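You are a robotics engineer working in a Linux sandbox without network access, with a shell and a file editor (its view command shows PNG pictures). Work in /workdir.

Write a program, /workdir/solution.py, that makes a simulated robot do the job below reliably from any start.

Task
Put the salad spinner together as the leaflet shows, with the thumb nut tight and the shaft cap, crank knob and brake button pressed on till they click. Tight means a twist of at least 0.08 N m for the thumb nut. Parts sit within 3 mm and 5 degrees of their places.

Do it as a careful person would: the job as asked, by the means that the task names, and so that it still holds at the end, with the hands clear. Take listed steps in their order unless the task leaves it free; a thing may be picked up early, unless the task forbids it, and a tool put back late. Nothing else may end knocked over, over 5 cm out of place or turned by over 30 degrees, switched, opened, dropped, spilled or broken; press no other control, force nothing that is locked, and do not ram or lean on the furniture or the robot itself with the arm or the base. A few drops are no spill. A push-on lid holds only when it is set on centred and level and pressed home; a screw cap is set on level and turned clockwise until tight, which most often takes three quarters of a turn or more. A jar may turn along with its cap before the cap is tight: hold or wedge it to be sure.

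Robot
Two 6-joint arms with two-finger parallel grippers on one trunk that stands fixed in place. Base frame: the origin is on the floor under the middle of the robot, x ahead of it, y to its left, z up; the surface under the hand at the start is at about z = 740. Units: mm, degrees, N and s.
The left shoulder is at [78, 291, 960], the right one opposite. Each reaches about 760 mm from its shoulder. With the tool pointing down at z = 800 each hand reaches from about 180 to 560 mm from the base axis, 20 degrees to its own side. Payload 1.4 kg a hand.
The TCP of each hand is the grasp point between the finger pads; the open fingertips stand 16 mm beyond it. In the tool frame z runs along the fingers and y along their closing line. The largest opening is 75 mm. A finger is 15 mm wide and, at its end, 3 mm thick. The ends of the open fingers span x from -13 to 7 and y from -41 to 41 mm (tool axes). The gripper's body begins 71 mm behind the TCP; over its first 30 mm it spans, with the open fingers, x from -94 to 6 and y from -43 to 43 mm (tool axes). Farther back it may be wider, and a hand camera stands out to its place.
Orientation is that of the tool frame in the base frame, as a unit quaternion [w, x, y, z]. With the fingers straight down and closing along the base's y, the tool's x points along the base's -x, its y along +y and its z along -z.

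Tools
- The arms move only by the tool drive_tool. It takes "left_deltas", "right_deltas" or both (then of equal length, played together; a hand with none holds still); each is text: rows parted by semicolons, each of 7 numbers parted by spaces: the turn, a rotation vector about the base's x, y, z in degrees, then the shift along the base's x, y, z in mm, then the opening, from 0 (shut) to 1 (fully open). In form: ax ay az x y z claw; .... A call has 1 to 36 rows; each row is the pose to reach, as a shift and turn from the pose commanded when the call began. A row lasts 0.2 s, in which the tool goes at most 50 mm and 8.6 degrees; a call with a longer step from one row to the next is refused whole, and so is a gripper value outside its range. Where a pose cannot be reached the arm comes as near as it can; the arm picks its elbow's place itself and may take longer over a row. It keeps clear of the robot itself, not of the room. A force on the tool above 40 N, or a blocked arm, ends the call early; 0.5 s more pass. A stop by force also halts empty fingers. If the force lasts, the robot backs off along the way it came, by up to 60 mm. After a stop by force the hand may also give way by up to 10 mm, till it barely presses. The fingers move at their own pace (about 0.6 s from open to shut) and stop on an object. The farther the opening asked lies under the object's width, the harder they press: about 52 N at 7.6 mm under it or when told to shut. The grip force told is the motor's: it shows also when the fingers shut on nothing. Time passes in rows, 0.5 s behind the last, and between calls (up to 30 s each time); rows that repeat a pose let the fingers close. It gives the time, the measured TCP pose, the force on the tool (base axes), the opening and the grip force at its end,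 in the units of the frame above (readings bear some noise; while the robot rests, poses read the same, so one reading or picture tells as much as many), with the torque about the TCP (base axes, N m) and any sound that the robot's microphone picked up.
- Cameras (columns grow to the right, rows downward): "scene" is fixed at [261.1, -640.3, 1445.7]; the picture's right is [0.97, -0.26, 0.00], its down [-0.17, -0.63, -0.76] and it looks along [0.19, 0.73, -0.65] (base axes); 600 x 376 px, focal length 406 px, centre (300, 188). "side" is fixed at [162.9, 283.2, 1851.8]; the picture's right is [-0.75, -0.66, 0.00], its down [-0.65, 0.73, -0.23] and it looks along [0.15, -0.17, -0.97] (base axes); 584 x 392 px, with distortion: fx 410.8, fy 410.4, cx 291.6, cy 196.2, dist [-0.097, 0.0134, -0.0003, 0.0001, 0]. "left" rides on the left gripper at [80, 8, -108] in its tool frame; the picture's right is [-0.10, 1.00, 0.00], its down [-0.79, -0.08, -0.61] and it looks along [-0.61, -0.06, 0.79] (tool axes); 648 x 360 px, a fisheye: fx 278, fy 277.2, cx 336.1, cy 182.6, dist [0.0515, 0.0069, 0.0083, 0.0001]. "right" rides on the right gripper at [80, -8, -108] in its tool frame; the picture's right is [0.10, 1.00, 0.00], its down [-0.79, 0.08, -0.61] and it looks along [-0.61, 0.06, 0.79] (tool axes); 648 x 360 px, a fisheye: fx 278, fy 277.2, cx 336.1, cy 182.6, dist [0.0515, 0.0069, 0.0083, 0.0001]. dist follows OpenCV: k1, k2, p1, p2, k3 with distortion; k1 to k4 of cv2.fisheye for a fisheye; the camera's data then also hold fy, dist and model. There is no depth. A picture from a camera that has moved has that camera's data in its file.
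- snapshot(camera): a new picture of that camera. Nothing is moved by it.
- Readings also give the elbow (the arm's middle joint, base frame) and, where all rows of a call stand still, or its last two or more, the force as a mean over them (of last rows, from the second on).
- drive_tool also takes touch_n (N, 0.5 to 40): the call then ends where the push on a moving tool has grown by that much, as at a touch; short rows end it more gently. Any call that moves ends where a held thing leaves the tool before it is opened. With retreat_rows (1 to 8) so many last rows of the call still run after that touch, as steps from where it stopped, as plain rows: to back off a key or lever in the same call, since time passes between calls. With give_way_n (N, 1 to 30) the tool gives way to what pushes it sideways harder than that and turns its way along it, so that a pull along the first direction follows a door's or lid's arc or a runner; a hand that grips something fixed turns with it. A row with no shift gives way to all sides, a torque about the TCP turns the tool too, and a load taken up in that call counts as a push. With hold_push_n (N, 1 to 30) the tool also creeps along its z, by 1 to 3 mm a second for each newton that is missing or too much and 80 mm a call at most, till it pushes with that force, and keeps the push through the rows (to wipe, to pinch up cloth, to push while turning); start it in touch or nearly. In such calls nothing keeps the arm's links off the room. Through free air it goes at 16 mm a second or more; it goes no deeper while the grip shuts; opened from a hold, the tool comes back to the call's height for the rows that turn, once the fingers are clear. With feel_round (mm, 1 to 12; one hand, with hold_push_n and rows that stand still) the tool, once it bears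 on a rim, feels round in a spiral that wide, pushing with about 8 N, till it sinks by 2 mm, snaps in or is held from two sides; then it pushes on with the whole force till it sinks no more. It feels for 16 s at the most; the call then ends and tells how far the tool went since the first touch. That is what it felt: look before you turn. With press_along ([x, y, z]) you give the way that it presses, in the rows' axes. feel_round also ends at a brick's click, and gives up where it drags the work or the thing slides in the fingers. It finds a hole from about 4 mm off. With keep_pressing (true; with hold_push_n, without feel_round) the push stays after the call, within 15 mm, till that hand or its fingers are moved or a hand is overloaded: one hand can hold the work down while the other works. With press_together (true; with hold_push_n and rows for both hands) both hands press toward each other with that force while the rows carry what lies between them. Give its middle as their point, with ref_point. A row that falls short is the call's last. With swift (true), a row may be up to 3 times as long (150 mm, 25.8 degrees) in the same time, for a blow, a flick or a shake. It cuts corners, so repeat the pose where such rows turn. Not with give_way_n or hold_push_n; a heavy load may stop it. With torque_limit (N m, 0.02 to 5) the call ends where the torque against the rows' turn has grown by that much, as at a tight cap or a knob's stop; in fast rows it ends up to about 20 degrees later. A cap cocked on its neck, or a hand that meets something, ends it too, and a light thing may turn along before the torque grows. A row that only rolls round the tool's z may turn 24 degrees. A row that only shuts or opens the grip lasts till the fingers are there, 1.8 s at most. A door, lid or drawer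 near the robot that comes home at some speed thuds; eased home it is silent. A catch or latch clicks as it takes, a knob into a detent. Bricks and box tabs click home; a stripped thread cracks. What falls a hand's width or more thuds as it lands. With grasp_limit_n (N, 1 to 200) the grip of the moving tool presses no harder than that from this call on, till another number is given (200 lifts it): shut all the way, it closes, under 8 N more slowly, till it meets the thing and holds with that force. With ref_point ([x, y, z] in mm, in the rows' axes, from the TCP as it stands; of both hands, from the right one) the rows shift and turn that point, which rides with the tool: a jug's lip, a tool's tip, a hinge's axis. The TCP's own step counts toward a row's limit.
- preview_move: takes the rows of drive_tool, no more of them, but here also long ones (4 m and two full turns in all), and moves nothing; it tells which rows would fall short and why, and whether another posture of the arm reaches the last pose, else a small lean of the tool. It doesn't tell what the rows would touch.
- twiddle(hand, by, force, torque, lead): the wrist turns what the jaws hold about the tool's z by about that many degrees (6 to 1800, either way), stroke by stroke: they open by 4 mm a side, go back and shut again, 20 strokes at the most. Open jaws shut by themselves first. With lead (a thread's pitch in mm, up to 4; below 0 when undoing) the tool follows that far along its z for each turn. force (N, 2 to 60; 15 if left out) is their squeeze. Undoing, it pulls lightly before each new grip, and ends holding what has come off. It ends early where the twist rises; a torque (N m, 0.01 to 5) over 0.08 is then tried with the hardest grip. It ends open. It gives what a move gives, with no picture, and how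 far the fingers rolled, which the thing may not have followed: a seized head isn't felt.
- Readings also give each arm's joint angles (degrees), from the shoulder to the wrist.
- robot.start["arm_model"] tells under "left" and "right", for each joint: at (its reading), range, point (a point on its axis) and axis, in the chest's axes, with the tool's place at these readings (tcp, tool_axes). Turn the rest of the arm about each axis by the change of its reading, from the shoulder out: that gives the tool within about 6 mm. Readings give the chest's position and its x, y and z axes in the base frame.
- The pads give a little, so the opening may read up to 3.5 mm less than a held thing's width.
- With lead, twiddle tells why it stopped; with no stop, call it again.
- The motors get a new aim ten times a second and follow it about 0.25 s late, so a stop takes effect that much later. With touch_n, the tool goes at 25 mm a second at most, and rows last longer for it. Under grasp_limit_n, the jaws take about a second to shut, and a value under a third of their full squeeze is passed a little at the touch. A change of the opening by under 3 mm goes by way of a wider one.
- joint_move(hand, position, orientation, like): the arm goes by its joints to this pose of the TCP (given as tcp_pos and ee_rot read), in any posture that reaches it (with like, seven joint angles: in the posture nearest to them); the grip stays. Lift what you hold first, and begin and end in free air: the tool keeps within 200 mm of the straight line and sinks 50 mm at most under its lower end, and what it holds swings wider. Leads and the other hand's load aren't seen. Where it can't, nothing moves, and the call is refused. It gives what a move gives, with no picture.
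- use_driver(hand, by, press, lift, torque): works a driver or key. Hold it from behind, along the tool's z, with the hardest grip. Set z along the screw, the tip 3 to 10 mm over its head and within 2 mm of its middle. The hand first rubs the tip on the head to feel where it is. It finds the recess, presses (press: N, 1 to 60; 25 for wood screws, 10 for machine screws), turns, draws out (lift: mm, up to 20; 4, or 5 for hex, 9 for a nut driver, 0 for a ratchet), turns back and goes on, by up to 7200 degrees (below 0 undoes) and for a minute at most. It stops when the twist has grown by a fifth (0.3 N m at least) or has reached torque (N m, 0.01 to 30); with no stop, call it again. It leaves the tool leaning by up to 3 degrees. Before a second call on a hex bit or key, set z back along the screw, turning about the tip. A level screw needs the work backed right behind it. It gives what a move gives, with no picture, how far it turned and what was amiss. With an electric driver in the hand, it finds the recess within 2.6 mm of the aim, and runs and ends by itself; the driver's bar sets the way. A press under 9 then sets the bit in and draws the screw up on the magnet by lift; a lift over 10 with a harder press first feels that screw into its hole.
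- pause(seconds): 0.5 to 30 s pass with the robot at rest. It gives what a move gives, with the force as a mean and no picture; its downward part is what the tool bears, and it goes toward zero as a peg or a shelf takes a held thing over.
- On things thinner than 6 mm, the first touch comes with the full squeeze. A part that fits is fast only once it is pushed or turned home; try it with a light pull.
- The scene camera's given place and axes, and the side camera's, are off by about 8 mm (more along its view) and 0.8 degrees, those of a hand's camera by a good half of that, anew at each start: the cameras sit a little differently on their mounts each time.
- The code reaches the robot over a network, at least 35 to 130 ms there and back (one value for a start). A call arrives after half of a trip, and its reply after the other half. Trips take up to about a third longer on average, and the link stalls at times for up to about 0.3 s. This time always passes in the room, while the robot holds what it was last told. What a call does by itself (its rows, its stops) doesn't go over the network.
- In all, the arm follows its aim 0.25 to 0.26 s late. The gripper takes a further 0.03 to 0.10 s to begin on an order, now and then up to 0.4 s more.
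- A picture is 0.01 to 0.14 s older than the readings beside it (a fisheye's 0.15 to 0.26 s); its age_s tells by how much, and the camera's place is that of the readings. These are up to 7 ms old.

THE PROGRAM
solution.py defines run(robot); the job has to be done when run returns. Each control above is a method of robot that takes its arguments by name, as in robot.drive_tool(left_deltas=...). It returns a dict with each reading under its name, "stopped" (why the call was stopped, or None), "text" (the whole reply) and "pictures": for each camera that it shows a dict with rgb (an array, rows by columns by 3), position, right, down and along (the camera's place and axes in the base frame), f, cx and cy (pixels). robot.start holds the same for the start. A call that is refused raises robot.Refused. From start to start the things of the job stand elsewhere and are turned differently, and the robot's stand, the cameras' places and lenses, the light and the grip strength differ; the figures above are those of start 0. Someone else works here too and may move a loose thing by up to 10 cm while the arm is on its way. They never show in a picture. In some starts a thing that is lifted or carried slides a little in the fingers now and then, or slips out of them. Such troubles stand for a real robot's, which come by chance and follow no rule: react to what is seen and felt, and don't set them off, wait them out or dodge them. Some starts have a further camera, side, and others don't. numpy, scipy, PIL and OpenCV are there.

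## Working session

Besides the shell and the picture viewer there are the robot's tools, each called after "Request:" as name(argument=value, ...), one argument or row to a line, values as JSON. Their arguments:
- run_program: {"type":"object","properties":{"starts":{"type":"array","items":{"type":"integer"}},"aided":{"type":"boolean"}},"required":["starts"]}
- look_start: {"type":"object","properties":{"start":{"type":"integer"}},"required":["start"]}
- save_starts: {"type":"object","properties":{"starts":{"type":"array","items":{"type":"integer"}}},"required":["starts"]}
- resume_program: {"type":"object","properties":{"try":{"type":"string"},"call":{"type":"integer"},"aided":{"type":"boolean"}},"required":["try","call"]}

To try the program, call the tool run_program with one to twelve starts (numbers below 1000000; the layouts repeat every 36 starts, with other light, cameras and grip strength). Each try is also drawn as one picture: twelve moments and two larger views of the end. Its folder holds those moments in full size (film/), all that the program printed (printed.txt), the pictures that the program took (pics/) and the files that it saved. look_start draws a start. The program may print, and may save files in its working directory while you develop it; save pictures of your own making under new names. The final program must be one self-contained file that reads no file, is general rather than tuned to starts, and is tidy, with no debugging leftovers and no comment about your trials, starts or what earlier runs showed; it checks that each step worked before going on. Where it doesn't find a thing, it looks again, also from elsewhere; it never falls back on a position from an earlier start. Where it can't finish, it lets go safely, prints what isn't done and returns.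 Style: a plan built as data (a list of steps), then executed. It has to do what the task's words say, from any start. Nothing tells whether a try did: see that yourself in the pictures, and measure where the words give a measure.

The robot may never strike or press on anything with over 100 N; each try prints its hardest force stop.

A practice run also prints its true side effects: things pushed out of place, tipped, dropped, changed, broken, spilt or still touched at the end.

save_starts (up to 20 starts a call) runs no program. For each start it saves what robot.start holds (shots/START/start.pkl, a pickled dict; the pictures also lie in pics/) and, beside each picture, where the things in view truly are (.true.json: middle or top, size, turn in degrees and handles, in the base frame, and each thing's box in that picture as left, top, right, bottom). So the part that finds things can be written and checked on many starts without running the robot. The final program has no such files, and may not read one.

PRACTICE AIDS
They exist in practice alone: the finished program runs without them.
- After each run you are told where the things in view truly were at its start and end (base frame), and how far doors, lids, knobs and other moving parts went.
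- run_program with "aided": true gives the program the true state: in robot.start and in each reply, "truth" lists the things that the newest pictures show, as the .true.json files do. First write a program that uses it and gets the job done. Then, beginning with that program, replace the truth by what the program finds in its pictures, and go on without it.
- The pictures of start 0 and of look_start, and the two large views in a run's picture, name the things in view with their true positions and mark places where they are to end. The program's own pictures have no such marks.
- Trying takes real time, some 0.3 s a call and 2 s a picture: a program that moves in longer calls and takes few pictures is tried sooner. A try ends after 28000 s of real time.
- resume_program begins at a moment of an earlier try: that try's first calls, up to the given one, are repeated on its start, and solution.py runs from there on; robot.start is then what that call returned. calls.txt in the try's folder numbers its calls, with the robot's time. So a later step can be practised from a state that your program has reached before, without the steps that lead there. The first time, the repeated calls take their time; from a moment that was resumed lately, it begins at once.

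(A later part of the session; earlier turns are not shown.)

```bash
cd /workdir && cat src/p5_arms.py src/dev.py dry.py dryall.sh offl.py
```

```text
# ---------------------------------------------------------------- the arms

FULL_OPENING = 75.
LAG = np.array([.18, .45, .3, .2, .2, .2])
PRELOAD = np.array([.9, 1.3, 1.3, 1.1, 1., 1.])


class Slip(Trouble):
    """A held part has left the fingers."""


class Arm:
    """One arm. Joint angles are as read; tool poses are true ones, by what the world believes."""

    def __init__(self, robot, world, side, readings):
        self.robot, self.world, self.side, self.readings = robot, world, side, readings
        self.chain = Chain(readings['arm_model'][side], readings['chest position'])
        self.aim, self.opening, self.held, self.held_width = self.read, FULL_OPENING, None, 0.
        self.lead, self.trim, self.clicked = np.zeros(6), np.zeros(6), False
        camera = readings['pictures'][side]
        axes = Rotation.from_matrix(np.array([camera['right'], camera['down'], camera['along']]).T).as_matrix()
        self.mount = inverse(self.read) @ pose(camera['position'], axes)

    @property
    def read(self):
        axes = Rotation.from_quat(np.roll(self.readings[self.side + '_ee_rot'], -1)).as_matrix()
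        return pose(self.readings[self.side + '_tcp_pos'], axes)

    @property
    def joints(self):
        return self.chain.joints(self.read)

    @property
    def width(self):
        return self.readings[self.side + '_width']

    @property
    def tool(self):
        return self.tool_at(self.joints)

    def errors(self, joints):
        belief, last = self.world.belief, self.world.stances.get(self.side)
        errors = belief[self.side, 'zero'] + belief[self.side, 'sag'] * self.chain.weight_torques(joints)
        if last is None:
            return errors
        return errors + belief[last.stray] * np.exp(-norm(joints - last.joints) / STRAY_RANGE)[..., None]

    def tool_at(self, joints):
        return shifted(self.chain.tool(joints + self.errors(joints)), self.world.belief[self.side, 'base'])

    def joints_for(self, tool, rough=False):
        true = self.chain.joints(shifted(tool, -self.world.belief[self.side, 'base']))
        guess = true - self.world.belief[self.side, 'zero']
        return guess if rough else true - self.errors(guess)

    def outward(self, place):
        return heading(place - self.chain.base)

    def call(self, control, **arguments):
        try:
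            reply = getattr(self.robot, control)(**arguments)
        except self.robot.Refused as refusal:
            raise Trouble(f'the robot refused a move: {refusal}') from None
        self.readings.update(reply)
        for sound in re.findall('snap|click|pop', str(reply.get('heard'))):
            self.clicked = sound != 'pop'
        if self.held and self.opening == 0 and self.width < self.held_width - 5:
            self.aim = None
            raise Slip(f'the {self.held} slipped out')
        return reply

    def relax(self):
        """Makes the measured pose the commanded one, which takes the load off."""
        read, self.lead, self.trim = self.read, np.zeros(6), np.zeros(6)
        self.call('joint_move', hand=self.side, position=read[:3, 3].tolist(),
                  orientation=np.roll(Rotation.from_matrix(read[:3, :3]).as_quat(), 1).tolist(),
                  like=list(self.readings[self.side + '_joint angles']))
        self.aim = read

    def drive(self, poses, origin, **options):
        rows = np.c_[turn_of(poses[:, :3, :3] @ origin[:3, :3].T), poses[:, :3, 3] - origin[:3, 3],
                     np.full(len(poses), self.opening / FULL_OPENING)]
        text = ';'.join(' '.join(f'{value:.3f}' for value in row) for row in rows)
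        self.aim = None
        return self.call('drive_tool', **{self.side + '_deltas': text}, **options)

    def rows_along(self, path):
        """Poses to command along a path of joint angles, with the joints' friction made up for."""
        rows = []
        for start, end in zip([self.joints, *path], path):
            tools = self.chain.tool(np.linspace(start, end, 9))
            effort = 8 * max(norm(np.diff(tools[:, :3, 3], axis=0)).max() / 38,
                             norm(turn_of(tools[1:, :3, :3] @ np.swapaxes(tools[:-1, :3, :3], 1, 2))).max() / 7.6)
            parts = np.linspace(0, 1, 2 if effort <= 1 else math.ceil(1.6 * effort) + 1)[1:]
            parts -= .5 * np.sin(2 * np.pi * parts) / (2 * np.pi)
            self.lead = np.where(abs(end - start) > .15, LAG * np.sign(end - start), self.lead)
            rows += list(start + np.outer(parts, end - start) + self.lead + self.trim)
        return self.chain.tool(np.array(rows))

    def follow(self, path):
        if self.aim is None:
            self.relax()
        poses = self.rows_along([*path, path[-1]])
        for part in np.array_split(poses, math.ceil(len(poses) / 16)):
            if self.aim is None:
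                self.relax()
            reply = self.drive(part, self.aim)
            short = 'out of reach' in reply['text']
            if reply['stopped'] or (short and norm((self.read - part[-1])[:3, 3]) > 10):
                raise Trouble(f'the {self.side} arm did not get through')
            self.aim = None if short else part[-1]

    def glide(self, target, height):
        """Goes straight up or down by a height to the target, as far as the arm reaches."""
        ways = np.linspace(-height, 0, math.ceil(abs(height) / 12) + 1)[1:]
        path = self.joints_for(shifted(target, np.outer(ways, Z)))
        path = path[np.minimum.accumulate(self.chain.margin(path)) > -2]
        if len(path):
            self.follow(path)

    def rise(self, height):
        self.glide(shifted(self.tool, Z * height), height)

    def settle(self, target, tolerance):
        """Comes to the target with every joint moving as it would on the way further down."""
        goal = self.joints_for(target)
        if self.chain.margin(goal) < -2:
            raise Trouble(f'the {self.side} arm does not reach')
        sinking = self.joints_for(shifted(target, -Z)) - goal
        backs = np.where(sinking > -.002, 1, -1) * np.maximum(PRELOAD, np.outer(range(6, 40, 2), abs(sinking)))
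        back = backs[np.argmax(self.tool_at(goal - backs)[:, 2, 3] > target[2, 3] + 5)]
        for _ in range(6):
            self.follow(goal - np.outer([1, 1, .7, .45, .25, .1, .02, 0], back))
            miss = (self.tool - target)[:3, 3]
            if norm(miss[:2]) < tolerance and abs(miss[2]) < 2:
                return
            self.trim = np.clip(self.trim + .7 * (goal - self.joints), -1.5, 1.5)

    def swing(self, centre, degrees):
        """The joint path that turns the tool about the upright through a point."""
        angles = np.linspace(0, degrees, math.ceil(abs(degrees) / 7.5) + 1)[1:]
        return self.joints_for(spun(self.tool, centre, about(Z, angles)))

    def circle(self, tools, last):
        """Goes along poses that lie round a part, from the nearest of them to the one named."""
        first = np.argmax(tools[:, :3, 1] @ self.tool[:3, 1])
        self.follow(self.joints_for(tools[np.linspace(first, last, abs(last - first) + 1).round().astype(int)]))

    def press(self, force, rows=10, path=None, **options):
        """Pushes straight down with a force, standing still or along a path."""
        here = self.read
        lower = self.chain.tool(self.joints_for(shifted(self.tool, -5 * Z)))
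        if path is None:
            poses = np.array([here] * rows)
        else:
            origin = self.chain.tool(self.joints + self.lead + self.trim)
            poses, here = self.rows_along(path), origin
        return self.drive(poses, here, hold_push_n=force, press_along=unit((lower - self.read)[:3, 3]).tolist(),
                          **options)

    def set_fingers(self, opening, **options):
        if self.aim is None:
            self.relax()
        aim, self.opening = self.aim, min(opening, FULL_OPENING)
        self.drive(aim[None], aim, **options)
        self.aim = aim




# ================================================================ development harness (not part of the final program)
import pickle, time, os, traceback, functools, glob
np.set_printoptions(precision=1, suppress=True, linewidth=220)
FULL={'bowl':'spinner bowl','basket':'spinner basket','disc':'drive disc','lid':'spinner lid','wheel':'crank wheel','gear':'small gear','cap':'shaft cap','nut':'thumb nut','knob':'crank knob','button':'brake button','board':'spinner board'}
class D:
    log=None; n=0; truth={}; B=None; t0=time.time(); pics=0; calls=[]; sim=0; cpu=0
def L(*a):
    print('[%d %ds]'%(D.n,time.time()-D.t0),*[('%.2f'%x if isinstance(x,(float,np.floating)) else x) for x in a],file=D.log,flush=True)
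def tr(n):
    t=D.truth.get(FULL[n]); return '' if t is None else 'T%s y%d t%d'%([int(x) for x in t['centre']],t['yaw'],t['tilt'])
def est(n):
    T=D.B.frame(n); return '%s E%s y%.0f t%.1f %s'%(n,carry(T,Z*SHAPES[n].height/2),heading(T[:3,0]),tilt_of(T[:3,2]),tr(n))
class Proxy:
    def __init__(s,r): s.r=r; s.start=r.start; s.Refused=r.Refused
    def __getattr__(s,name):
        def f(**kw):
            D.n+=1
            if time.time()-D.t0>MAXREAL: raise SystemError('time is up')
            try: r=getattr(s.r,name)(**kw)
            except s.r.Refused as e: L('REFUSED',name,e); raise
            for t in r.get('truth',[]): D.truth[t['name']]=t
            ex=[l for l in r['text'].split('\n') if not l.startswith(('time','left_','right_','chest','left joints','right joints','taken'))]
            if ex: L('  reply',ex)
            D.calls.append((D.n,name,kw,{k:v for k,v in r.items() if k not in('pictures','text')}))
            return r
        return f
def wrap(cls,name,after=None,before=None):
    f=getattr(cls,name)
    @functools.wraps(f)
    def g(self,*a,**k):
        if before: before(self,*a,**k)
        r=f(self,*a,**k)
        if after: after(self,r,*a,**k)
        return r
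    setattr(cls,name,g)
def draw(W,pictures,belief,tag):
    for p in pictures:
        S=W.sight(p,belief); k=2; im=(255*(cv2.resize(p.rgb,None,fx=k,fy=k,interpolation=cv2.INTER_CUBIC).clip(0,255)/255)**.8).astype(np.uint8)
        for n in list(W.bodies)+[(p.side,1),(p.side,-1)]:
            P,uv,nm,c=S.outline(n)
            if not len(P): continue
            off,w=p.edges(uv,nm,c,1.5)
            for (u,v),o,ww in zip(uv,off,w): cv2.circle(im,(int(((u+.5)*k-.5)*16),int(((v+.5)*k-.5)*16)),14,(0,255,255) if ww>.15 and abs(o)<.8 else (255,0,255),-1,cv2.LINE_AA,4)
        cv2.imwrite('o%04d_%s.jpg'%(p.n,p.side),im[...,::-1],[1,88])
def state(B):
    W=B.world
    return dict(mean=W.belief.mean.copy(),cov=W.belief.cov.copy(),at=dict(W.belief.at),bodies={n:(b.carrier,b.rest.copy()) for n,b in W.bodies.items()},count=W.count,gains=W.gains,
      stances={h:(s.read,s.width,s.stray) for h,s in W.stances.items()},unsure=set(B.unsure),clicked=set(B.clicked),parked=[a.side for a in B.parked],truth=dict(D.truth),n=D.n,
      readings={k:v for k,v in B.arms[0].readings.items() if k!='pictures'},arms=[{k:v for k,v in a.__dict__.items() if k not in('robot','world','chain','readings')} for a in B.arms])
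def restore(B,s):
    W=B.world; W.belief.mean,W.belief.cov,W.belief.at=s['mean'],s['cov'],s['at']; W.bodies={n:Body(*b) for n,b in s['bodies'].items()}; W.count=s['count']; W.gains=s['gains']
    B.arms[0].readings.update(s['readings'])
    for a,d in zip(B.arms,s['arms']): a.__dict__.update(d)
    W.stances={h:Stance(h,B.arms[SIDES.index(h)].chain,*v) for h,v in s['stances'].items()}; B.unsure=s['unsure']; B.clicked=s.get('clicked',set()); B.parked={a for a in B.arms if a.side in s['parked']}; D.truth=s['truth']; D.n=s['n']
def first(run):
    k=run.split('start')[-1]
    return pickle.load(open((glob.glob('/workdir/runs/*_start%s/first.pkl'%k)+['/workdir/shots/%s/start.pkl'%k])[0],'rb'))
def checkpoint(B,tag):
    pickle.dump(state(B),open('state_%s.pkl'%tag,'wb')); L('== checkpoint',tag,'call',D.n)
def on_picture(B,p,arm,data=None):
    p.n=D.n; D.pics+=1; raw=data or arm.readings['pictures'][arm.side]
    pickle.dump(dict(pic=raw,side=arm.side,state=state(B)),open('p%04d_%s.pkl'%(D.n,arm.side),'wb'))
def shares(f): return ' '.join('%s:%.2f/%d'%(n if isinstance(n,str) else 'f',f.share(n),e) for n,e in f.expected.items() if e>6)
def install():
    wrap(Builder,'picture',on_picture)
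    wrap(Builder,'update',lambda B,f,P,*a,**k:(L('  update',[p.side[0] for p in P],shares(f)),draw(B.world,P,None,'')))
    wrap(World,'calibrate',lambda W,f,P:(L('calibrated',shares(f)),draw(W,P,None,'')))
    wrap(World,'choose',lambda W,r,n,P,*a,**k:(L('  choose',n,r[0].share(n),'lead',r[1]),len(P)<5 and draw(W,P,r[0].belief,'')))
    wrap(World,'search',lambda W,r,n,P,*a,**k:L('  search',n,len(P),[(round(float(s),2),f.round()) for s,f in r[:2]]) if len(P)>3 or r[0][0]<.6 else None)
    wrap(World,'find_pin',lambda W,r,P,h:L('  pin',len(P),'habit',h,'lead',r,est('wheel')))
    wrap(World,'turn_over',lambda W,r,n:L('  turned over',n))
    wrap(Builder,'get_bearings',lambda B,r:[L('  ',est(n)) for n in B.world.bodies])
    wrap(Builder,'carry_out',None,lambda B,s:checkpoint(B,s.part))
    wrap(Builder,'tighten',None,lambda B,s:(checkpoint(B,'tighten'),setattr(D,'step',s)))
    wrap(Builder,'clear_hands',None,lambda B:(L('clearing'),L(''.join(traceback.format_exception(D.exc))) if getattr(D,'exc',0) else 0))
    co=Builder.carry_out
    def guarded(B,s):
        try: return co(B,s)
        except Exception as e: D.exc=e; raise
    Builder.carry_out=guarded
    wrap(Builder,'locate',lambda B,r,n:L('located',est(n)))
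    def mv(B,r,step):
        m,last=r; T=m.goal@m.grasp; P=B.world.frame(step.part)@m.grasp
        L('move',step.part,m.arm.side,'last' if last else 'relay','cost',m.cost,'site',m.site.point,'pick',m.arm.joints_for(P).round(),'pitch %.0f'%tilt_of(-P[:3,2]),'goal',m.goal[:3,3].round(),m.arm.joints_for(T).round(),'pitch %.0f tilt %.0f yaw %.0f'%(tilt_of(-T[:3,2]),tilt_of(m.goal[:3,2]),heading(m.goal[:3,0])))
    wrap(Builder,'choose_move',mv)
    wrap(Builder,'take',lambda B,r,n,m:L('took',est(n),'w',m.arm.width))
    wrap(Builder,'see_in_hand',lambda B,r,s,P:(L('  in hand',est(s.part),'miss',(B.frame(s.part)-B.seat(s))[:3,3],'|',est(s.host)),draw(B.world,P,None,'')))
    wrap(Builder,'check',lambda B,r,s,P,d:L('checked',B.carrier(s.part),est(s.part)))
    wrap(Builder,'sink',None,lambda B,a,s,h:setattr(D,'step',s))
    wrap(Arm,'settle',lambda a,r,t,tol:L('  settled',(a.tool-t)[:3,3],'trim',np.array2string(a.trim,precision=2)))
    wrap(Arm,'set_fingers',lambda a,r,o,**k:L('  fingers',o,a.width,'tool',a.tool[:3,3]) if k and a.held is None and not getattr(D,'quiet',0) else None)
    def pr(a,r,force,rows=10,path=None,**k):
        if not getattr(D,'quiet',0): L('  press',force,k,'turn' if path is not None else '','off',(D.B.frame(D.step.part)-D.B.seat(D.step))[:3,3],'F',r[a.side+'_contact_force'],'w',a.width,tr(D.step.part))
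    wrap(Arm,'press',pr)
    Builder.note=lambda B,t,s,d,f:checkpoint(B,'stroke%d'%D.n) or L('  stroke',t,s,'dragged',d,'above',B.above_seat(PLAN_NUT),'share',f.share('nut'),est('nut'),est('lid'),'T',[B.arms[0].readings[h+'_torque'][2] for h in SIDES])
    wrap(Builder,'watch',lambda B,r,a,*x:L('  watch',len(r),B.other(a).tool[:3,3],B.other(a).joints.round()))
    wrap(Room,'strokes',lambda R,r,*a:L('  strokes',R.arm.side,r[0],r[1] is not None and ((len(r[1])-1)*6,'pitch %.0f'%tilt_of(-r[1][0,:3,2]))))
    init=Trouble.__init__
    def trouble(s,*a):
        init(s,*a); L('TROUBLE',*a); D.troubles+=1
        if D.troubles>MAXT: raise RuntimeError('too many troubles')
    Trouble.__init__=trouble
final_run=run; PLAN_NUT=PLAN[6]
def run(robot):
    D.log=open('log.txt','w'); D.t0=time.time(); D.n=0; D.calls=[]; D.pics=0; D.troubles=0; D.exc=None; D.truth={t['name']:t for t in robot.start.get('truth',[])}
    if not getattr(D,'installed',0): install(); D.installed=1
    P=Proxy(robot); init=Builder.__init__; plan=list(PLAN); bearings=Builder.get_bearings
    def start(B,r):
        D.B=B
        if RESUME:
            s=pickle.load(open('/workdir/runs/%s/state_%s.pkl'%RESUME,'rb')); P.start=first(RESUME[0]); init(B,P); restore(B,s)
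        else: init(B,r); pickle.dump(r.start,open('first.pkl','wb'))
    Builder.__init__=start
    names=[s.part for s in PLAN]
    if UNTIL: del PLAN[names.index(UNTIL)+1:]
    if RESUME:
        Builder.get_bearings=lambda B:None; del PLAN[:names.index(RESUME[1] if RESUME[1] in names else 'nut')]
    PLAN[:]=[s for s in PLAN if s.part not in SKIP]
    try: (EXPERIMENT or final_run)(P)
    except Exception: traceback.print_exc(); traceback.print_exc(file=D.log)
    finally:
        Builder.__init__=init; PLAN[:]=plan; Builder.get_bearings=bearings
        pickle.dump(D.calls,open('calls.pkl','wb')); L('END pics',D.pics,'cpu',time.process_time()); print('calls',D.n,'pics',D.pics,'real %ds'%(time.time()-D.t0))
MAXREAL=3300; SKIP=(); RESUME=None; UNTIL=None; MAXT=3; EXPERIMENT=None

def odd(robot):
    B=Builder(robot); B.get_bearings()
    def mount(step,move):
        arm=move.arm
        B.see_in_hand(step,[B.picture(arm)]); L('ODD DONE',est(step.part))
        if step is not steps[-1]: B.recover()
        raise StopIteration
    B.mount=mount
    parts=ONLY or [n for n in ('disc','lid')+SMALL if FULL[n] in D.truth and D.truth[FULL[n]]['tilt']>4 and not (n in('disc','nut') and D.truth[FULL[n]]['tilt']<100)]
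    L('odd parts',parts)
    steps=[Step(n,'bowl',(0,0,100) if n in('disc','lid','gear','cap') else (-40,0,115),10,20,'set') for n in parts]
    for s in steps:
        try: B.carry_out(s)
        except Trouble as t: L('GAVE UP',t)
        except StopIteration: pass
ONLY=()
exec(open('/workdir/offl.py').read())
import json
def setup(k):
    r=Fake(); r.start=pickle.load(open('/workdir/shots/%d/start.pkl'%k,'rb')); B=Builder(r); W=B.world; T={}
    for f in glob.glob('/workdir/shots/%d/pics/*.true.json'%k):
        d=json.load(open(f))
        for t in (d if isinstance(d,list) else d['things']): T[t['name']]=t
    if 'spinner bowl' not in T: T['spinner bowl']=dict(centre=np.array(T['spinner basket']['centre'])-[15,205,0],yaw=0)
    T['spinner board']=dict(centre=np.array(T['spinner bowl']['centre'])-[45,0,0],yaw=0)
    for n,full in FULL.items():
        if full not in T: print('missing',n); continue
        t=T[full]; c=np.array(t['centre'],float)
        if n=='board': W.put(n,pose([c[0],c[1],752]),[1]*6); continue
        ax=about(Z,180)@about(Y,t.get('tilt',0))@about(Z,t['yaw']-180); c=c if n!='bowl' else np.r_[c[:2],752+47.7]
        W.put(n,pose(c-ax[:,2]*SHAPES[n].height/2,ax),[1]*6)
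    for s in SIDES: W.belief.mean[W.belief.at[s,'sag']]=0
    return B,W
def dry(k):
    B,W=setup(k); out=['%2d bowl %s'%(k,W.frame('bowl')[:2,3].round())]
    for step in PLAN:
        txt=step.part+':'
        for i in range(4):
            try: m,last=B.choose_move(step)
            except Trouble as t: txt+='FAIL'; break
            T=m.goal@m.grasp
            txt+='%s%s%.0f'%(m.arm.side[0].upper() if last else m.arm.side[0],'s' if m.site.width<10 else '',m.cost)+('/%.0f'%tilt_of(-T[:3,2]) if last else '>')
            if last: break
            W.put(step.part,pose(np.r_[m.goal[:2,3],752],between(m.goal[:3,2],Z)@m.goal[:3,:3]) if tilt_of(m.goal[:3,2])<45 else m.goal,[1]*6)
        else: txt+='LOOP'
        W.put(step.part,inverse(W.frame(step.host))@m.goal if last else pose(step.seat),[1]*6,step.host)
        if step.part=='lid': txt+='(st%.0f)'%min(norm((carry(W.frame('lid'),[*STUD,0])-a.chain.base)[:2]) for a in B.arms)
        if step.part=='nut':
            c,sw,a=min(((*Room(arm,without=['nut']).strokes(B.seat(step),TURNING),arm) for arm in B.arms),key=lambda o:o[0])
            txt+='(%s)'%('NONE' if sw is None else '%d/%.0f'%((len(sw)-1)*STROKE_STEP,tilt_of(-sw[0,:3,2])))
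        out.append(txt)
    print(' '.join(out),flush=True)
if __name__=='__main__':
    for k in sys.argv[1:]: dry(int(k))
cd /workdir; python3 dry.py 32 6 26 21 28 $(seq 0 5) $(seq 7 14) > tmp/dry1.txt 2>&1 & python3 dry.py $(seq 15 20) 22 23 24 25 27 29 30 31 33 34 35 > tmp/dry2.txt 2>&1; wait; cat tmp/dry1.txt tmp/dry2.txt | grep -E "FAIL|LOOP|NONE|>|Rs|Ls|rror"
# offline access to a run's pictures and states
import sys,pickle,glob,numpy as np
src=''.join(open(f).read() for f in sorted(glob.glob('/workdir/src/p*.py')))+open('/workdir/src/dev.py').read()
exec(compile(src,'sol','exec'))
D.log=sys.stdout
class Fake:
    Refused=ValueError
def folder(run): return glob.glob('/workdir/runs/%s*'%run)[0]
def builder(s,run):
    r=Fake(); r.start=first(folder(run)); B=Builder(r); restore(B,s); D.B=B; return B
def at(run,tag): return builder(pickle.load(open(folder(run)+'/state_%s.pkl'%tag,'rb')),run)
def pic(run,n,B=None):
    d=pickle.load(open(glob.glob(folder(run)+'/p%04d_*.pkl'%n)[0],'rb')); B2=builder(d['state'],run)
    p=Picture(d['pic'],d['side'],dict(B2.world.stances),B2.arms[SIDES.index(d['side'])].mount,B2.world.gains[d['side']]); p.n=n
    return B2,p
def show(W,pics,belief=None,crop=None,k=2,dots=True):
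    ims=[]
    for p in pics:
        S=W.sight(p,belief); im=(255*(cv2.resize(p.rgb,None,fx=k,fy=k,interpolation=cv2.INTER_CUBIC).clip(0,255)/255)**.8).astype(np.uint8)
        for n in (list(W.bodies)+[(p.side,1),(p.side,-1)])*dots:
            P,uv,nm,c=S.outline(n)
            if not len(P): continue
            off,w=p.edges(uv,nm,c,1.5)
            for (u,v),o,ww in zip(uv,off,w): cv2.circle(im,(int(((u+.5)*k-.5)*16),int(((v+.5)*k-.5)*16)),20,(0,255,255) if ww>.15 and abs(o)<.8 else (255,0,255),-1,cv2.LINE_AA,4)
        if crop is not None:
            u,v=(S.project(np.array(crop,float)[None])[0]*k).astype(int); im=cv2.getRectSubPix(im,(600,450),(float(u),float(v)))
        ims.append(im)
    return ims
def sheet(ims,cols=3):
    while len(ims)%cols and len(ims)>cols: ims.append(0*ims[0])
    cv2.imwrite('/workdir/tmp/v.png',np.vstack([np.hstack(ims[i:i+cols]) for i in range(0,len(ims),cols)])[...,::-1])

def pics(run,*ns):
    B,p=pic(run,ns[-1]); P=[pic(run,n)[1] for n in ns[:-1]]+[p]
    D.B=B; return B,P
```

```bash
cd /workdir && cat src/p3_vision.py && sed -n 95,202p src/p2_shapes.py
```

```text
# ---------------------------------------------------------------- pictures

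WOOD = np.log([208., 156., 89.])


def ramp(value, low, high):
    return np.clip((value - low) / (high - low), 0, 1)


def likeness(colour, rgb):
    """How much each pixel looks like the named colour, from 0 to 1."""
    logs = np.log(rgb + 8) - WOOD
    warm, deep = logs[..., 0] - logs[..., 1], logs[..., 1] - logs[..., 2]
    bright, greenish = np.log(rgb.max(-1) + 8) - WOOD[0], deep / 2 - warm
    if colour == 'green':
        return ramp(-warm, .14, .3) * ramp(greenish, .15, .3)
    if colour == 'yellow':
        return ramp(deep, .2, .4) * ramp(greenish, .1, .25) * ramp(warm, -.38, -.24)
    if colour == 'red':
        return ramp(warm - deep, .25, .55) * ramp(warm, 0, .15)
    if colour == 'orange':
        return ramp(warm - .25 * np.minimum(deep, .6) + .15 * bright, .08, .28) * ramp(deep - warm, -.5, -.3)
    if colour == 'tinted':
        return ramp(greenish, .04, .15)
    neutral = ramp(-abs(greenish), -.25, -.13)
    if colour == 'black':
        return ramp(-bright - .8 * np.minimum(deep, 0), .7, 1.2) * neutral
    return ramp(-deep, .1, .3) * ramp(bright, -1., -.6) * neutral


def pixels(image, spots):
    flat = np.asarray(spots, np.float32).reshape(-1, 2)
    padded = np.resize(flat, (len(flat) // 512 + 1, 512, 2))
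    values = cv2.remap(image, padded, None, cv2.INTER_LINEAR, borderMode=cv2.BORDER_REPLICATE)
    return values.reshape((-1,) + image.shape[2:])[:len(flat)].reshape(spots.shape[:-1] + image.shape[2:])


class Picture:
    """A hand camera's picture, with the stances of both arms when it was taken."""

    def __init__(self, data, side, stances, mount, gains):
        self.side, self.stances, self.mount = side, stances, mount
        self.rgb = cv2.GaussianBlur((data['rgb'] * gains).astype(np.float32), (0, 0), .6)
        self.focal, self.centre = np.array([data['f'], data['fy']]), np.array([data['cx'], data['cy']])
        self.angles = np.linspace(0, 1.7, 1000)
        self.radii = self.angles * np.polyval(np.r_[data['dist'][::-1], 1], self.angles ** 2)

    def project(self, points):
        off_axis = norm(points[..., :2]) + 1e-9
        radius = np.interp(np.arctan2(off_axis, points[..., 2]), self.angles, self.radii)
        return points[..., :2] * (radius / off_axis)[..., None] * self.focal + self.centre

    def rays(self, spots):
        flat = (spots - self.centre) / self.focal
        angle = np.interp(norm(flat), self.radii, self.angles)[..., None]
        return np.concatenate([unit(flat) * np.sin(angle), np.cos(angle)], -1)

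    def contains(self, spots):
        size = np.array(self.rgb.shape[1::-1])
        return ((spots > 3) & (spots < size - 4)).all(-1) & (norm(spots - self.centre) < 1.17 * self.focal[0])

    def edges(self, spots, normals, colours, reach):
        """Along each normal, the offset of the edge that suits the colour best, and how well."""
        steps = np.arange(-reach - 3, reach + 3.01, .5)
        rgb = pixels(self.rgb, spots[:, None] + steps[:, None] * normals[:, None])
        logs = np.log(rgb + 12)
        tone = 2 * logs - 1.35 * logs.mean(-1, keepdims=True)
        slope = norm(np.gradient(tone, axis=1))
        suits = np.full((len(spots), len(steps) - 8), .5)
        for colour in set(colours) - {'any', 'pale', 'metal', 'crease'}:
            these = colours == colour
            if colour == 'light':
                level = logs[these].sum(-1)
                suits[these] = .6 * (level[:, 2:-6] > level[:, 6:-2])
            else:
                like = likeness(colour, rgb[these])
                suits[these] = .1 + .25 * like[:, :-8] + .65 * np.maximum(like[:, :-8] - like[:, 8:], 0)
        peak = (slope[:, 4:-4] >= slope[:, 3:-5]) & (slope[:, 4:-4] > slope[:, 5:-3])
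        worth = peak * ramp(slope[:, 4:-4], .008, .06) * suits
        best = (worth * np.exp(-(steps[4:-4] / reach) ** 2)).argmax(1)
        rows = np.arange(len(spots))
        window = best[:, None] + np.arange(1, 8)
        steep = norm(np.gradient(rgb, axis=1))[rows[:, None], window]
        steep = np.maximum(steep - .5 * steep.max(1, keepdims=True), 0) + 1e-9
        return (steep * steps[window]).sum(1) / steep.sum(1), worth[rows, best]


# ---------------------------------------------------------------- what is believed

class Belief:
    """One Gaussian over all errors, in named blocks."""

    def __init__(self):
        self.mean, self.cov, self.at = np.zeros(0), np.zeros((0, 0)), {}

    def __getitem__(self, key):
        return self.mean[self.at[key]]

    def copy(self):
        twin = Belief()
        twin.mean, twin.cov, twin.at = self.mean.copy(), self.cov.copy(), dict(self.at)
        return twin

    def reset(self, key, spread, mean=0.):
        if key not in self.at:
            self.at[key] = np.arange(len(spread)) + len(self.mean)
            self.mean, self.cov = np.pad(self.mean, (0, len(spread))), np.pad(self.cov, (0, len(spread)))
        at = self.at[key]
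        self.mean[at], self.cov[at], self.cov[:, at] = mean, 0, 0
        self.loosen(key, spread)

    def loosen(self, key, spread):
        self.cov[self.at[key], self.at[key]] += np.square(spread)

    def follow(self, key, earlier, kept, spread):
        """A new block that keeps a share of an earlier one."""
        self.reset(key, np.sqrt(1 - kept ** 2) * spread)
        new, old = self.at[key], self.at[earlier]
        self.mean[new] = kept * self.mean[old]
        step = np.eye(len(self.mean))
        step[new, old] = kept
        self.cov = step @ self.cov @ step.T

    def drop(self, key):
        kept = np.setdiff1d(np.arange(len(self.mean)), self.at.pop(key))
        self.mean, self.cov = self.mean[kept], self.cov[np.ix_(kept, kept)]
        self.at = {k: np.searchsorted(kept, at) for k, at in self.at.items()}

    def spread(self, key):
        return np.sqrt(np.abs(self.cov[self.at[key], self.at[key]]))


@dataclass
class Stance:
    """An arm's readings at one moment; stray names the error that belongs to just this posture."""
    side: str
    chain: Chain
    read: np.ndarray
    width: float
    stray: tuple = None

    def __post_init__(self):
        self.joints = self.chain.joints(self.read)
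        self.torques = self.chain.weight_torques(self.joints)

    def frame(self, belief):
        """The tool's true pose, and its twist for each entry of the belief."""
        side, slopes = self.side, np.zeros((6, len(belief.mean)))
        offsets = [key for key in ((side, 'zero'), self.stray) if key in belief.at]
        joints = self.joints + belief[side, 'sag'] * self.torques + sum(belief[key] for key in offsets)
        twists = self.chain.twists(joints)
        twists[:3] += np.cross(belief[side, 'base'], twists[3:].T).T
        for key in offsets:
            slopes[:, belief.at[key]] = twists
        slopes[:, belief.at[side, 'sag']] = twists * self.torques
        slopes[:3, belief.at[side, 'base']] = np.eye(3)
        return shifted(self.chain.tool(joints), belief[side, 'base']), slopes


@dataclass
class Body:
    """Where a part is: rest is its pose on its carrier, which is None, a part or an arm."""
    carrier: str
    rest: np.ndarray


def nudge(error):
    return pose(error[:3], turn(error[3:]))


class Sight:
    """All known things as one picture's camera should see them, given a belief."""

    def __init__(self, picture, bodies, belief, rough=False):
        self.picture, self.bodies, self.belief = picture, bodies, belief
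        self.frames = {side: stance.frame(belief) for side, stance in picture.stances.items()}
        self.frames[None] = np.eye(4), np.zeros((6, len(belief.mean)))
        tool, slopes = self.frames[picture.side]
        self.camera = tool @ picture.mount @ nudge(belief[picture.side, 'mount'])
        self.camera_slopes = slopes.copy()
        self.camera_slopes[:, belief.at[picture.side, 'mount']] = motions(self.camera)
        self.eye, self.to_camera = self.camera[:3, 3], inverse(self.camera)
        self.shapes = {name: TOOTHLESS[name] if rough and name in TOOTHLESS else SHAPES[name] for name in bodies}
        for side, stance in picture.stances.items():
            tool, slopes = self.frames[side]
            self.shapes[side] = PALM
            for way, shape in FINGERS.items():
                self.shapes[side, way] = shape
                self.frames[side, way] = tool @ pose(Y * way * stance.width / 2), slopes

    def frame(self, name):
        if name not in self.frames:
            body = self.bodies[name]
            carrier, slopes = self.frame(body.carrier)
            frame, slopes = carrier @ body.rest @ nudge(self.belief[name]), slopes.copy()
            slopes[:, self.belief.at[name]] = motions(frame)
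            self.frames[name] = frame, slopes
        return self.frames[name]

    def project(self, points):
        return self.picture.project(carry(self.to_camera, points))

    def cast(self, spots, but=()):
        """Depth and colour of the nearest known thing behind each pixel."""
        rays = self.picture.rays(spots) @ self.camera[:3, :3].T
        depths, colours = np.full(len(rays), np.inf), np.full(len(rays), 'none', 'U8')
        for name, shape in self.shapes.items():
            frame = self.frame(name)[0]
            towards = carry(frame, shape.middle) - self.eye
            near = np.flatnonzero(norm(np.cross(rays, towards)) < shape.extent)
            if len(near) and name not in but:
                depth, colour = shape.hit((self.eye - frame[:3, 3]) @ frame[:3, :3], rays[near] @ frame[:3, :3])
                nearer = depth < depths[near]
                depths[near[nearer]] = depth[nearer]
                colours[near[nearer]] = 'wood' if name == 'board' else colour[nearer]
        return depths, colours

    def outline(self, name):
        """The visible outline of a thing: points in its own frame, pixels, normals and colours."""
        shape, frame = self.shapes[name], self.frame(name)[0]
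        points, tangents, one, other = shape.edges.transpose(1, 0, 2)
        towards = (self.eye - frame[:3, 3]) @ frame[:3, :3] - points
        front, back = (one * towards).sum(1) > 0, (other * towards).sum(1) > 0
        crease = shape.is_crease & front & back
        keep = np.flatnonzero(np.where(shape.is_mark, front, front != back) | crease)
        inner, colours = (shape.is_mark | crease)[keep], np.where(crease, 'crease', shape.colours)[keep]
        outward = np.where(shape.is_mark[:, None], other, one + other)
        spots, along, out = (self.project(carry(frame, points[keep] + .05 * step[keep]))
                             for step in (0 * points, tangents, outward))
        normals = unit((along - spots)[:, ::-1] * [1, -1])
        normals *= np.sign(((out - spots) * normals).sum(1))[:, None]
        clear = norm(towards[keep]) * .975 - 1
        beside, colour = self.cast(spots + 1.5 * normals)
        within = self.cast(spots - 1.5 * normals, but=[name])[0]
        distinct = inner | ((colour != colours) & (colour != ''))
        seen = self.picture.contains(spots) & (np.minimum(beside, within) > clear) & distinct
        return points[keep][seen], spots[seen], normals[seen], colours[seen]

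    def misfit(self, name, points, targets, normals):
        """Each outline point's distance from its edge in pixels, and its slope by the thing's twist."""
        points = carry(self.frame(name)[0], points)
        spots = self.project(points)
        slope = np.stack([((self.project(points + .05 * axis) - spots) * normals).sum(1) / .05
                          for axis in (X, Y, Z)], 1)
        return ((spots - targets) * normals).sum(1), np.c_[slope, np.cross(points, slope)]


@dataclass
class Fit:
    belief: Belief
    expected: dict = field(default_factory=dict)
    matched: dict = field(default_factory=dict)

    def evidence(self, *names):
        return sum(self.expected.get(name, 0) for name in names)

    def share(self, *names):
        """The share of the things' outlines that the pictures confirm."""
        return sum(self.matched.get(name, 0) for name in names) / (self.evidence(*names) + 3)

    def refutes(self, names, large):
        """Whether enough of the things should be in view, and is not."""
        evidence = self.evidence(*names)
        return evidence > (35 if large else 14) and self.share(*names) < (.32 if large and evidence > 90 else .25)


FAINT = {'any': .5, 'crease': .7, 'pale': .6, 'metal': .3, 'light': .7}


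def fit_outlines(pictures, bodies, prior, names, reaches, start=None):
    """Moves the belief until the outlines of the named things lie on the pictures' edges."""
    belief = prior.copy()
    belief.mean = belief.mean if start is None else start.copy()
    for reach in reaches:
        fit, matches, sights = Fit(belief), [], [Sight(p, bodies, belief, reach > 3) for p in pictures]
        for (index, sight), name in product(enumerate(sights), names):
            if isinstance(name, tuple) and name[0] != sight.picture.side:
                continue
            points, spots, normals, colours = sight.outline(name)
            if len(points) >= 4:
                offsets, worth = sight.picture.edges(spots, normals, colours, reach)
                trust = np.array([FAINT.get(colour, 1.) for colour in colours])
                good = ramp(worth, .08, .3)
                matches.append((index, name, points, spots + offsets[:, None] * normals, normals, good * trust))
                fit.expected[name] = fit.expected.get(name, 0) + trust.sum()
                fit.matched[name] = fit.matched.get(name, 0) + (trust * good) @ np.exp(-(offsets / 1.1) ** 2)
        size = len(belief.mean)
        for again in range(2):
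            sights = [Sight(p, bodies, belief) for p in pictures] if again else sights
            curvature, pull = np.zeros((size, size)), np.zeros(size)
            for index, name, points, targets, normals, trust in matches:
                sight = sights[index]
                misses, slopes = sight.misfit(name, points, targets, normals)
                weights = trust / (1 + (misses / (.45 * reach)) ** 2) ** 2
                weights /= (.16 * reach) ** 2 * max(1, len(points) / 40)
                rows = np.c_[slopes, misses, np.ones(len(points))]
                sums = rows.T @ (rows * weights[:, None])
                sums -= np.outer(sums[7], sums[7]) / (sums[7, 7] + 1 / .2 ** 2)
                link = sight.frame(name)[1] - sight.camera_slopes
                curvature += link.T @ sums[:6, :6] @ link
                pull += link.T @ sums[:6, 6]
            belief.cov = np.linalg.solve(np.eye(size) + prior.cov @ curvature, prior.cov)
            belief.mean = prior.mean + belief.cov @ (curvature @ (belief.mean - prior.mean) - pull)
    belief.cov = (belief.cov + belief.cov.T) / 2
    return fit



def mark(colour, points, tangents, facing=Z):
    """A flat contour with the named colour on its left; it hides nothing."""
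    return colour, samples(points, tangents, facing, np.cross(tangents, facing))


def round_mark(colour, radius, height, count, inside=1, facing=Z):
    out = ring(1, count)
    return mark(colour, out * radius + Z * height, np.cross(facing, out) * inside, facing)


def straight_mark(colour, start, end, count):
    start, end = np.array(start, float), np.array(end, float)
    return mark(colour, start + np.outer((np.arange(count) + .5) / count, end - start), unit(end - start))


class Shape:
    def __init__(self, solids, marks=(), period=0., creased=False):
        self.solids, self.period, self.twist = solids, period, min(period / 2, 12)
        self.corners = np.concatenate([s.corners for s in solids])
        self.height = self.corners[:, 2].max()
        self.radius = norm(self.corners[:, :2]).max()
        self.middle = (self.corners.min(0) + self.corners.max(0)) / 2
        self.extent = norm(self.corners - self.middle).max()
        outlines = [(s.colour, s.edges) for s in solids if s.colour not in ('', 'plain')]
        contours = outlines + list(marks)
        self.edges = np.concatenate([np.zeros((0, 4, 3))] + [e for _, e in contours])
        self.colours = np.array([c for c, e in contours for _ in e], dtype='U8')
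        self.is_mark = np.arange(len(self.edges)) >= sum(len(edges) for _, edges in outlines)
        self.is_crease = creased & ~self.is_mark & (abs((self.edges[:, 2] * self.edges[:, 3]).sum(1)) < .3)
        self.planes = np.concatenate([s.planes for s in solids])
        self.starts = np.cumsum([0] + [len(s.planes) for s in solids[:-1]])
        self.opaque = np.array([s.opaque for s in solids])
        self.solid_colours = np.array([s.colour for s in solids], dtype='U8')

    def hit(self, origin, rays):
        """Depth and colour of the first opaque solid on each ray."""
        rate, room = rays @ self.planes[:, :3].T + 1e-12, -(self.planes[:, :3] @ origin + self.planes[:, 3])
        depth = room / rate
        enter = np.maximum.reduceat(np.where(rate < 0, depth, -np.inf), self.starts, axis=1)
        leave = np.minimum.reduceat(np.where(rate > 0, depth, np.inf), self.starts, axis=1)
        enter[(enter >= leave) | (enter <= 0) | ~self.opaque] = np.inf
        return enter.min(1), self.solid_colours[enter.argmin(1)]


STUD, PEG, HANDLE, CRANK_PIN = (46.3, 0.), (0., -60.), (-45.9, 0.), (25., 0.)
BOARD_FRONT, BOARD_BACK, BOARD_SIDE, TABLE_FRONT = -164.4, 150., 429.3, -204.2

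SHAPES = {
    'board': Shape(
        [block('', (BOARD_FRONT, 165), (-BOARD_SIDE, BOARD_SIDE), (-12, 0), 500.),
         block('', (BOARD_BACK, 165), (-BOARD_SIDE, BOARD_SIDE), (0, 26), 500.)],
        [straight_mark('light', (BOARD_FRONT, BOARD_SIDE, 0), (BOARD_FRONT, -BOARD_SIDE, 0), 70),
         straight_mark('any', (TABLE_FRONT, BOARD_SIDE, -12), (TABLE_FRONT, -BOARD_SIDE, -12), 50),
         straight_mark('light', (BOARD_FRONT, -BOARD_SIDE, 0), (BOARD_BACK, -BOARD_SIDE, 0), 20),
         straight_mark('light', (BOARD_BACK, BOARD_SIDE, 0), (BOARD_FRONT, BOARD_SIDE, 0), 20)]),
    'bowl': Shape(
        [drum('', 76, 0, 95, top=89, opaque=False), drum('white', 15.8, 7.2, 8.4)],
        [round_mark('tinted', 60.3, .6, 60, inside=-1), round_mark('any', 88.7, 95.4, 72)]),
    'basket': Shape([drum('tinted', 63.6, 0, 70, top=77.2), drum('tinted', 78.2, 70, 75.6, top=79.4)]),
    'disc': Shape([drum('yellow', 78.9, 7, 9.8), drum('', 70, 0, 7), drum('yellow', 6, 10, 21.5),
                   drum('metal', 4.3, 21.5, 32), drum('metal', 3, 32, 42)]),
    'lid': Shape(
        [drum('plain', 93.5, 3, 11.1), handle(), drum('metal', 4, 11.2, 32, at=STUD),
         drum('metal', 2.6, 32, 42.5, at=STUD), drum('metal', 6, 11.2, 18.5, at=PEG)],
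        [round_mark('white', 93.5, 11.1, 96), round_mark('any', 6.6, 11.2, 12)], period=360),
    'gear': Shape([drum('red', 9.6, 0, 12)] + teeth(10, 9.6, 14.6, 2.1, 0, 12),
                  [round_mark('crease', radius, height, int(2 * radius), facing=facing)
                   for radius in (4.4, 9.6) for height, facing in ((0, -Z), (12, Z))], period=36),
    'wheel': Shape([drum('red', 29.6, 0, 11), drum('red', 9, 11, 21), drum('metal', 3, 11, 24, at=CRANK_PIN)]
                   + teeth(26, 29.6, 34.5, 2.1, .5, 10.5),
                   [round_mark('crease', radius, height, int(8 + radius))
                    for radius, height in ((29.7, 11), (8.4, 21), (4.2, 21))], period=360 / 26),
    'cap': Shape([drum('green', 9.75, .3, 16)], creased=True),
    'nut': Shape([drum('black', 11.75, 0, 16)], creased=True),
    'knob': Shape([drum('pale', 8.9, .4, 30), drum('pale', 8.9, 30, 32, top=7.8)], [round_mark('crease', 7.8, 32, 20)]),
    'button': Shape([drum('orange', 12.75, 0, 12.1), drum('orange', 12.75, 12.1, 14, top=5)], creased=True),
}
TOOTHLESS = {'gear': Shape([drum('red', 13, .5, 11.5)]), 'wheel': Shape([drum('red', 33, 1, 10), drum('red', 9, 10, 21)])}


def finger(side):
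    outline = [(6.27, 0, 15), (-5.4, 0, 15), (6.27, 2.72, 15), (-5.4, 2.72, 15),
               (6.27, 0, -11), (-27.6, 0, -11), (6.27, 7.3, -11), (-20, 7.3, -11)]
    root = outline[4:] + [(6.27, 0, -71), (-79, 0, -71), (6.27, 24, -52), (6.27, 24, -71), (-60, 20, -71)]
    return Shape([prism('black', np.multiply(outline, (1, side, 1)), 2.5),
                  prism('', np.multiply(root, (1, side, 1)), 50.)])


FINGERS = {1: finger(1), -1: finger(-1)}
PALM = Shape([block('', (-94, 7), (-45, 45), (-105, -68), 25.), block('', (-25, 8), (-62, 62), (-82, -64), 25.),
              block('', (-76, -12), (-32, 32), (-190, -105), 45.), block('', (-12, 70), (-8, 8), (-124, -108), 25.),
              block('', (68, 104), (-22, 22), (-134, -98), 20.)])

# The room that each thing takes up. The table and the leaflet behind it go with the board.
BULK = {
    'board': SHAPES['board'].solids + [
        block('', (TABLE_FRONT, 900), (-900, 900), (-50, -12), 5e3),
        prism('', [(x, y, z) for y in (-330, 330) for x, z in ((190, -12), (400, -12), (260, 270), (400, 270))], 5e3)],
    'bowl': [Tube((76, 90), (0, 96), 4), rod(76, 0, 8)],
    'basket': [Tube((63, 80), (0, 76), 5), rod(63, 0, 4), rod(10, 0, 62)],
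    'disc': [rod(79, 0, 10), rod(6, 10, 22), rod(4.6, 22, 42)],
    'lid': [rod(94, 0, 11), block('', (-54, -38), (-33, 33), (11, 35), 20.), rod(4, 11, 43, STUD), rod(6, 11, 19, PEG)],
    'wheel': [rod(34.5, 0, 11), rod(9, 11, 21), rod(3, 11, 24, CRANK_PIN)],
    **{name: [rod(SHAPES[name].radius, 0, SHAPES[name].height)] for name in ('gear', 'cap', 'nut', 'knob', 'button')}}
SKIN = {name: np.concatenate([piece.skin() for piece in pieces]) for name, pieces in BULK.items()}
```

```bash
cd /workdir && nproc && free -g && cat tmp/t4.py && cat tmp/dry1.txt tmp/dry2.txt | cut -c1-220
```

```text
2
               total        used        free      shared  buff/cache   available
Mem:               3           0           3           0           0           3
Swap:              0           0           0
__name__='x'
exec(open('/workdir/dry.py').read())
def upto(k,part):
    B,W=setup(k)
    for step in PLAN:
        if step.part==part: return B,W,step
        W.put(step.part,pose(step.seat),[1]*6,step.host)
for k,part in ((12,'nut'),(13,'gear'),(16,'cap'),(22,'gear'),(22,'button')):
    B,W,step=upto(k,part); F=W.frame(part); print(k,part,F[:3,3].round(),'tilt %.0f'%tilt_of(F[:3,2]),'board edge',W.frame('board')[0,3]+BOARD_FRONT,{n:(W.frame(n)[:3,3]-F[:3,3]).round() for n in W.bodies if norm(W.frame(n)[:2,3]-F[:2,3])<SHAPES[part].radius+SHAPES[n].radius+60 and n not in(part,'board')})
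    pl=Planner(B.arms,part,[]); site=SITES[part][0]
    for room in pl.rooms:
        ways,pitches=grid(site.ways,np.arange(-180,180,7.5)).T; g=grasp_at(site.point,ways,pitches); T=F@g; J=room.arm.joints_for(T,rough=True)
        st=strain(room.arm,J); ok=np.isfinite(st)&(tilt_of(-T[:,:3,2])<52)&(abs(T[:,2,1])<.45); room.frames[part]=F
        gaps=room.clearances(T[ok],J[ok],site.width+GRIP_ROOM); mn=gaps.min(1); o=np.argsort(-mn)[:4]
        print('  ',room.arm.side,ok.sum(),[(round(mn[i],1),int(gaps[i].argmin()),int(heading(-T[ok][i,:3,0])),pitches[ok][i],round(st[ok][i],1)) for i in o],gaps.shape)
        for i in o[:2]: print('      lifts',[(round(room.clearances(shifted(T[ok][i:i+1],Z*l),room.arm.joints_for(shifted(T[ok][i:i+1],Z*l)),site.width+GRIP_ROOM).min(),1),round(float(room.arm.chain.margin(room.arm.joints_for(shifted(T[ok][i],Z*l)))),1)) for l in (0,14,34)])
print(len(FINGER_SKIN[1]),len(PALM_SKIN))
32 bowl [642.  62.] basket:L3/37 disc:L4/42 lid:r46>r46>r45>r45>LOOP(st672) gear:L6/42 cap:L5/42 wheel:r44>r43>r43>r43>LOOP nut:r88>r50>r43>r43>LOOP(NONE) knob:r41>r41>r41>r41>LOOP button:l11>L7/47
 6 bowl [642.  12.] basket:L4/42 disc:L6/47 lid:Rs20/47(st634) gear:L8/47 cap:L6/47 wheel:R8/42 nut:R5/42(75/47) knob:R3/42 button:L5/37
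26 bowl [642. 112.] basket:L2/37 disc:L3/37 lid:r22>L11/47(st597) gear:L6/37 cap:l8>L5/37 wheel:r12>L7/37 nut:r8>L3/37(105/47) knob:r42>r41>r41>r41>LOOP button:L6/31
21 bowl [592. 112.] basket:L1/24 disc:L3/31 lid:r18>L10/47(st540) gear:L5/31 cap:L4/31 wheel:L4/24 nut:R5/42(135/37) knob:r2>L1/24 button:L4/16
28 bowl [592.  12.] basket:L2/37 disc:L5/37 lid:R15/47(st600) gear:L6/37 cap:L5/37 wheel:R5/37 nut:l10>R3/37(105/47) knob:R2/31 button:r91>r12>R4/31
 0 bowl [492. 162.] basket:L0/8 disc:L2/8 lid:FAIL(st416) gear:L3/0 cap:L3/16 wheel:L3/8 nut:L1/16(195/0) knob:L2/24 button:L5/24
 1 bowl [542. 112.] basket:L0/16 disc:L2/16 lid:FAIL(st473) gear:L2/16 cap:L4/37 wheel:L3/8 nut:L3/37(195/8) knob:L1/24 button:r8>L4/24
 2 bowl [492.  12.] basket:L0/16 disc:L2/16 lid:R5/31(st512) gear:L4/24 cap:R7/31 wheel:L4/24 nut:r84>r12>R2/24(150/31) knob:R5/31 button:L9/8
 3 bowl [492.  12.] basket:L0/16 disc:L2/16 lid:R5/31(st512) gear:l85>r14>R4/24 cap:L4/16 wheel:R10/20 nut:R2/24(150/31) knob:L2/31 button:R3/16
 4 bowl [492.  12.] basket:L0/16 disc:L2/16 lid:R7/31(st512) gear:R14/47 cap:L3/24 wheel:L3/24 nut:L2/31(150/31) knob:L1/24 button:L3/16
 5 bowl [442. 162.] basket:L0/8 disc:L2/8 lid:L3/31(st418) gear:L6/10 cap:L3/0 wheel:L2/8 nut:L1/24(195/0) knob:L4/42 button:L4/8
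 7 bowl [492.  12.] basket:L0/16 disc:L2/16 lid:R4/24(st473) gear:L4/24 cap:R3/24 wheel:R3/24 nut:r11>L2/16(195/8) knob:R2/16 button:L5/31
 8 bowl [492.  62.] basket:L0/16 disc:L2/16 lid:L6/42(st476) gear:L3/16 cap:L3/16 wheel:L5/24 nut:L1/16(180/16) knob:L1/24 button:L6/16
 9 bowl [492.  12.] basket:L0/16 disc:L2/16 lid:R4/24(st473) gear:L4/24 cap:r14>R3/24 wheel:L8/31 nut:L2/31(195/8) knob:R1/16 button:L4/24
10 bowl [542.  62.] basket:L1/24 disc:L2/24 lid:L9/47(st508) gear:L3/24 cap:R4/37 wheel:L3/16 nut:R2/31(150/24) knob:R3/24 button:L9/20
11 bowl [542. 112.] basket:L0/16 disc:L2/16 lid:R13/47(st550) gear:L4/24 cap:l84>l13>L3/24 wheel:L5/24 nut:L2/31(135/47) knob:L4/47 button:L3/16
12 bowl [442. 112.] basket:L0/8 disc:L2/8 lid:R3/24(st472) gear:L4/8 cap:R4/31 wheel:L4/8 nut:FAIL(195/8) knob:L4/47 button:L4/0
13 bowl [442.  12.] basket:L0/8 disc:L2/8 lid:R2/16(st432) gear:FAIL cap:R2/16 wheel:R3/16 nut:R3/16(195/8) knob:L1/24 button:L5/31
14 bowl [542.  62.] basket:L1/24 disc:L2/24 lid:R16/47(st564) gear:L4/24 cap:L3/24 wheel:L7/42 nut:L2/31(120/42) knob:L2/24 button:L3/16
15 bowl [542. 112.] basket:L0/16 disc:L2/16 lid:R17/47(st550) gear:L3/24 cap:L3/24 wheel:L5/31 nut:L3/31(135/47) knob:r41>r40>r40>r40>LOOP button:L3/16
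16 bowl [492. 112.] basket:L0/8 disc:L2/8 lid:L6/47(st474) gear:L4/16 cap:FAIL wheel:L3/16 nut:L4/16(195/8) knob:L1/16 button:L3/16
17 bowl [542.  62.] basket:L1/24 disc:L2/24 lid:R6/42(st492) gear:L9/24 cap:L4/31 wheel:L2/16 nut:L2/31(150/16) knob:r3>L1/16 button:L4/24
18 bowl [542. 162.] basket:L0/16 disc:L2/16 lid:L4/31(st486) gear:L4/16 cap:L3/16 wheel:L3/16 nut:R4/42(165/16) knob:L1/24 button:L3/16
19 bowl [492. -38.] basket:L1/24 disc:L2/24 lid:R5/24(st480) gear:R3/16 cap:R2/16 wheel:R3/16 nut:R2/16(165/16) knob:R1/16 button:r10>L4/24
20 bowl [542.  12.] basket:L1/24 disc:L3/24 lid:R9/37(st556) gear:R4/31 cap:R15/37 wheel:R7/31 nut:r92>l16>R3/31(135/47) knob:R1/24 button:L4/16
22 bowl [442. 162.] basket:L0/8 disc:L2/8 lid:L3/16(st418) gear:FAIL cap:R3/37 wheel:L3/16 nut:L1/8(195/0) knob:L2/31 button:FAIL
23 bowl [492.  12.] basket:L0/16 disc:L2/16 lid:R5/31(st512) gear:L4/24 cap:R3/24 wheel:L8/31 nut:R1/24(150/31) knob:R1/16 button:R3/24
24 bowl [492. 112.] basket:L0/8 disc:L2/8 lid:L4/31(st474) gear:L5/16 cap:L3/16 wheel:L4/31 nut:L3/37(195/8) knob:L2/16 button:L4/0
25 bowl [492.  12.] basket:L0/16 disc:L3/16 lid:R5/31(st512) gear:R11/47 cap:l86>r11>L3/24 wheel:R9/20 nut:L2/31(150/31) knob:R3/24 button:L3/16
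27 bowl [542.  62.] basket:L1/24 disc:L2/24 lid:L5/37(st508) gear:R9/37 cap:L3/24 wheel:L3/16 nut:R4/31(150/31) knob:R5/37 button:L3/16
29 bowl [492.  62.] basket:L0/16 disc:L2/16 lid:L6/42(st476) gear:L6/0 cap:L4/16 wheel:L5/24 nut:L1/16(180/16) knob:R4/31 button:R5/31
30 bowl [442. -38.] basket:L0/16 disc:L3/16 lid:R2/16(st468) gear:R3/8 cap:L16/16 wheel:R2/8 nut:R1/8(195/8) knob:R4/10 button:R4/0
31 bowl [542.  12.] basket:L1/24 disc:L3/31 lid:R7/37(st515) gear:L5/24 cap:L4/31 wheel:R4/31 nut:r82>r12>R2/31(150/31) knob:L4/37 button:R7/42
33 bowl [492.  12.] basket:L0/16 disc:L2/16 lid:R5/31(st512) gear:l13>R4/24 cap:L3/24 wheel:R3/16 nut:R14/10(150/31) knob:L5/42 button:R6/16
34 bowl [542. 162.] basket:L0/16 disc:L2/16 lid:L8/37(st465) gear:L8/16 cap:L3/24 wheel:L5/31 nut:L14/37(195/8) knob:L2/24 button:L8/24
35 bowl [542. 112.] basket:L0/16 disc:L2/16 lid:L6/42(st494) gear:L4/16 cap:L3/24 wheel:L3/16 nut:L2/24(150/24) knob:r2>L1/16 button:L3/8
```

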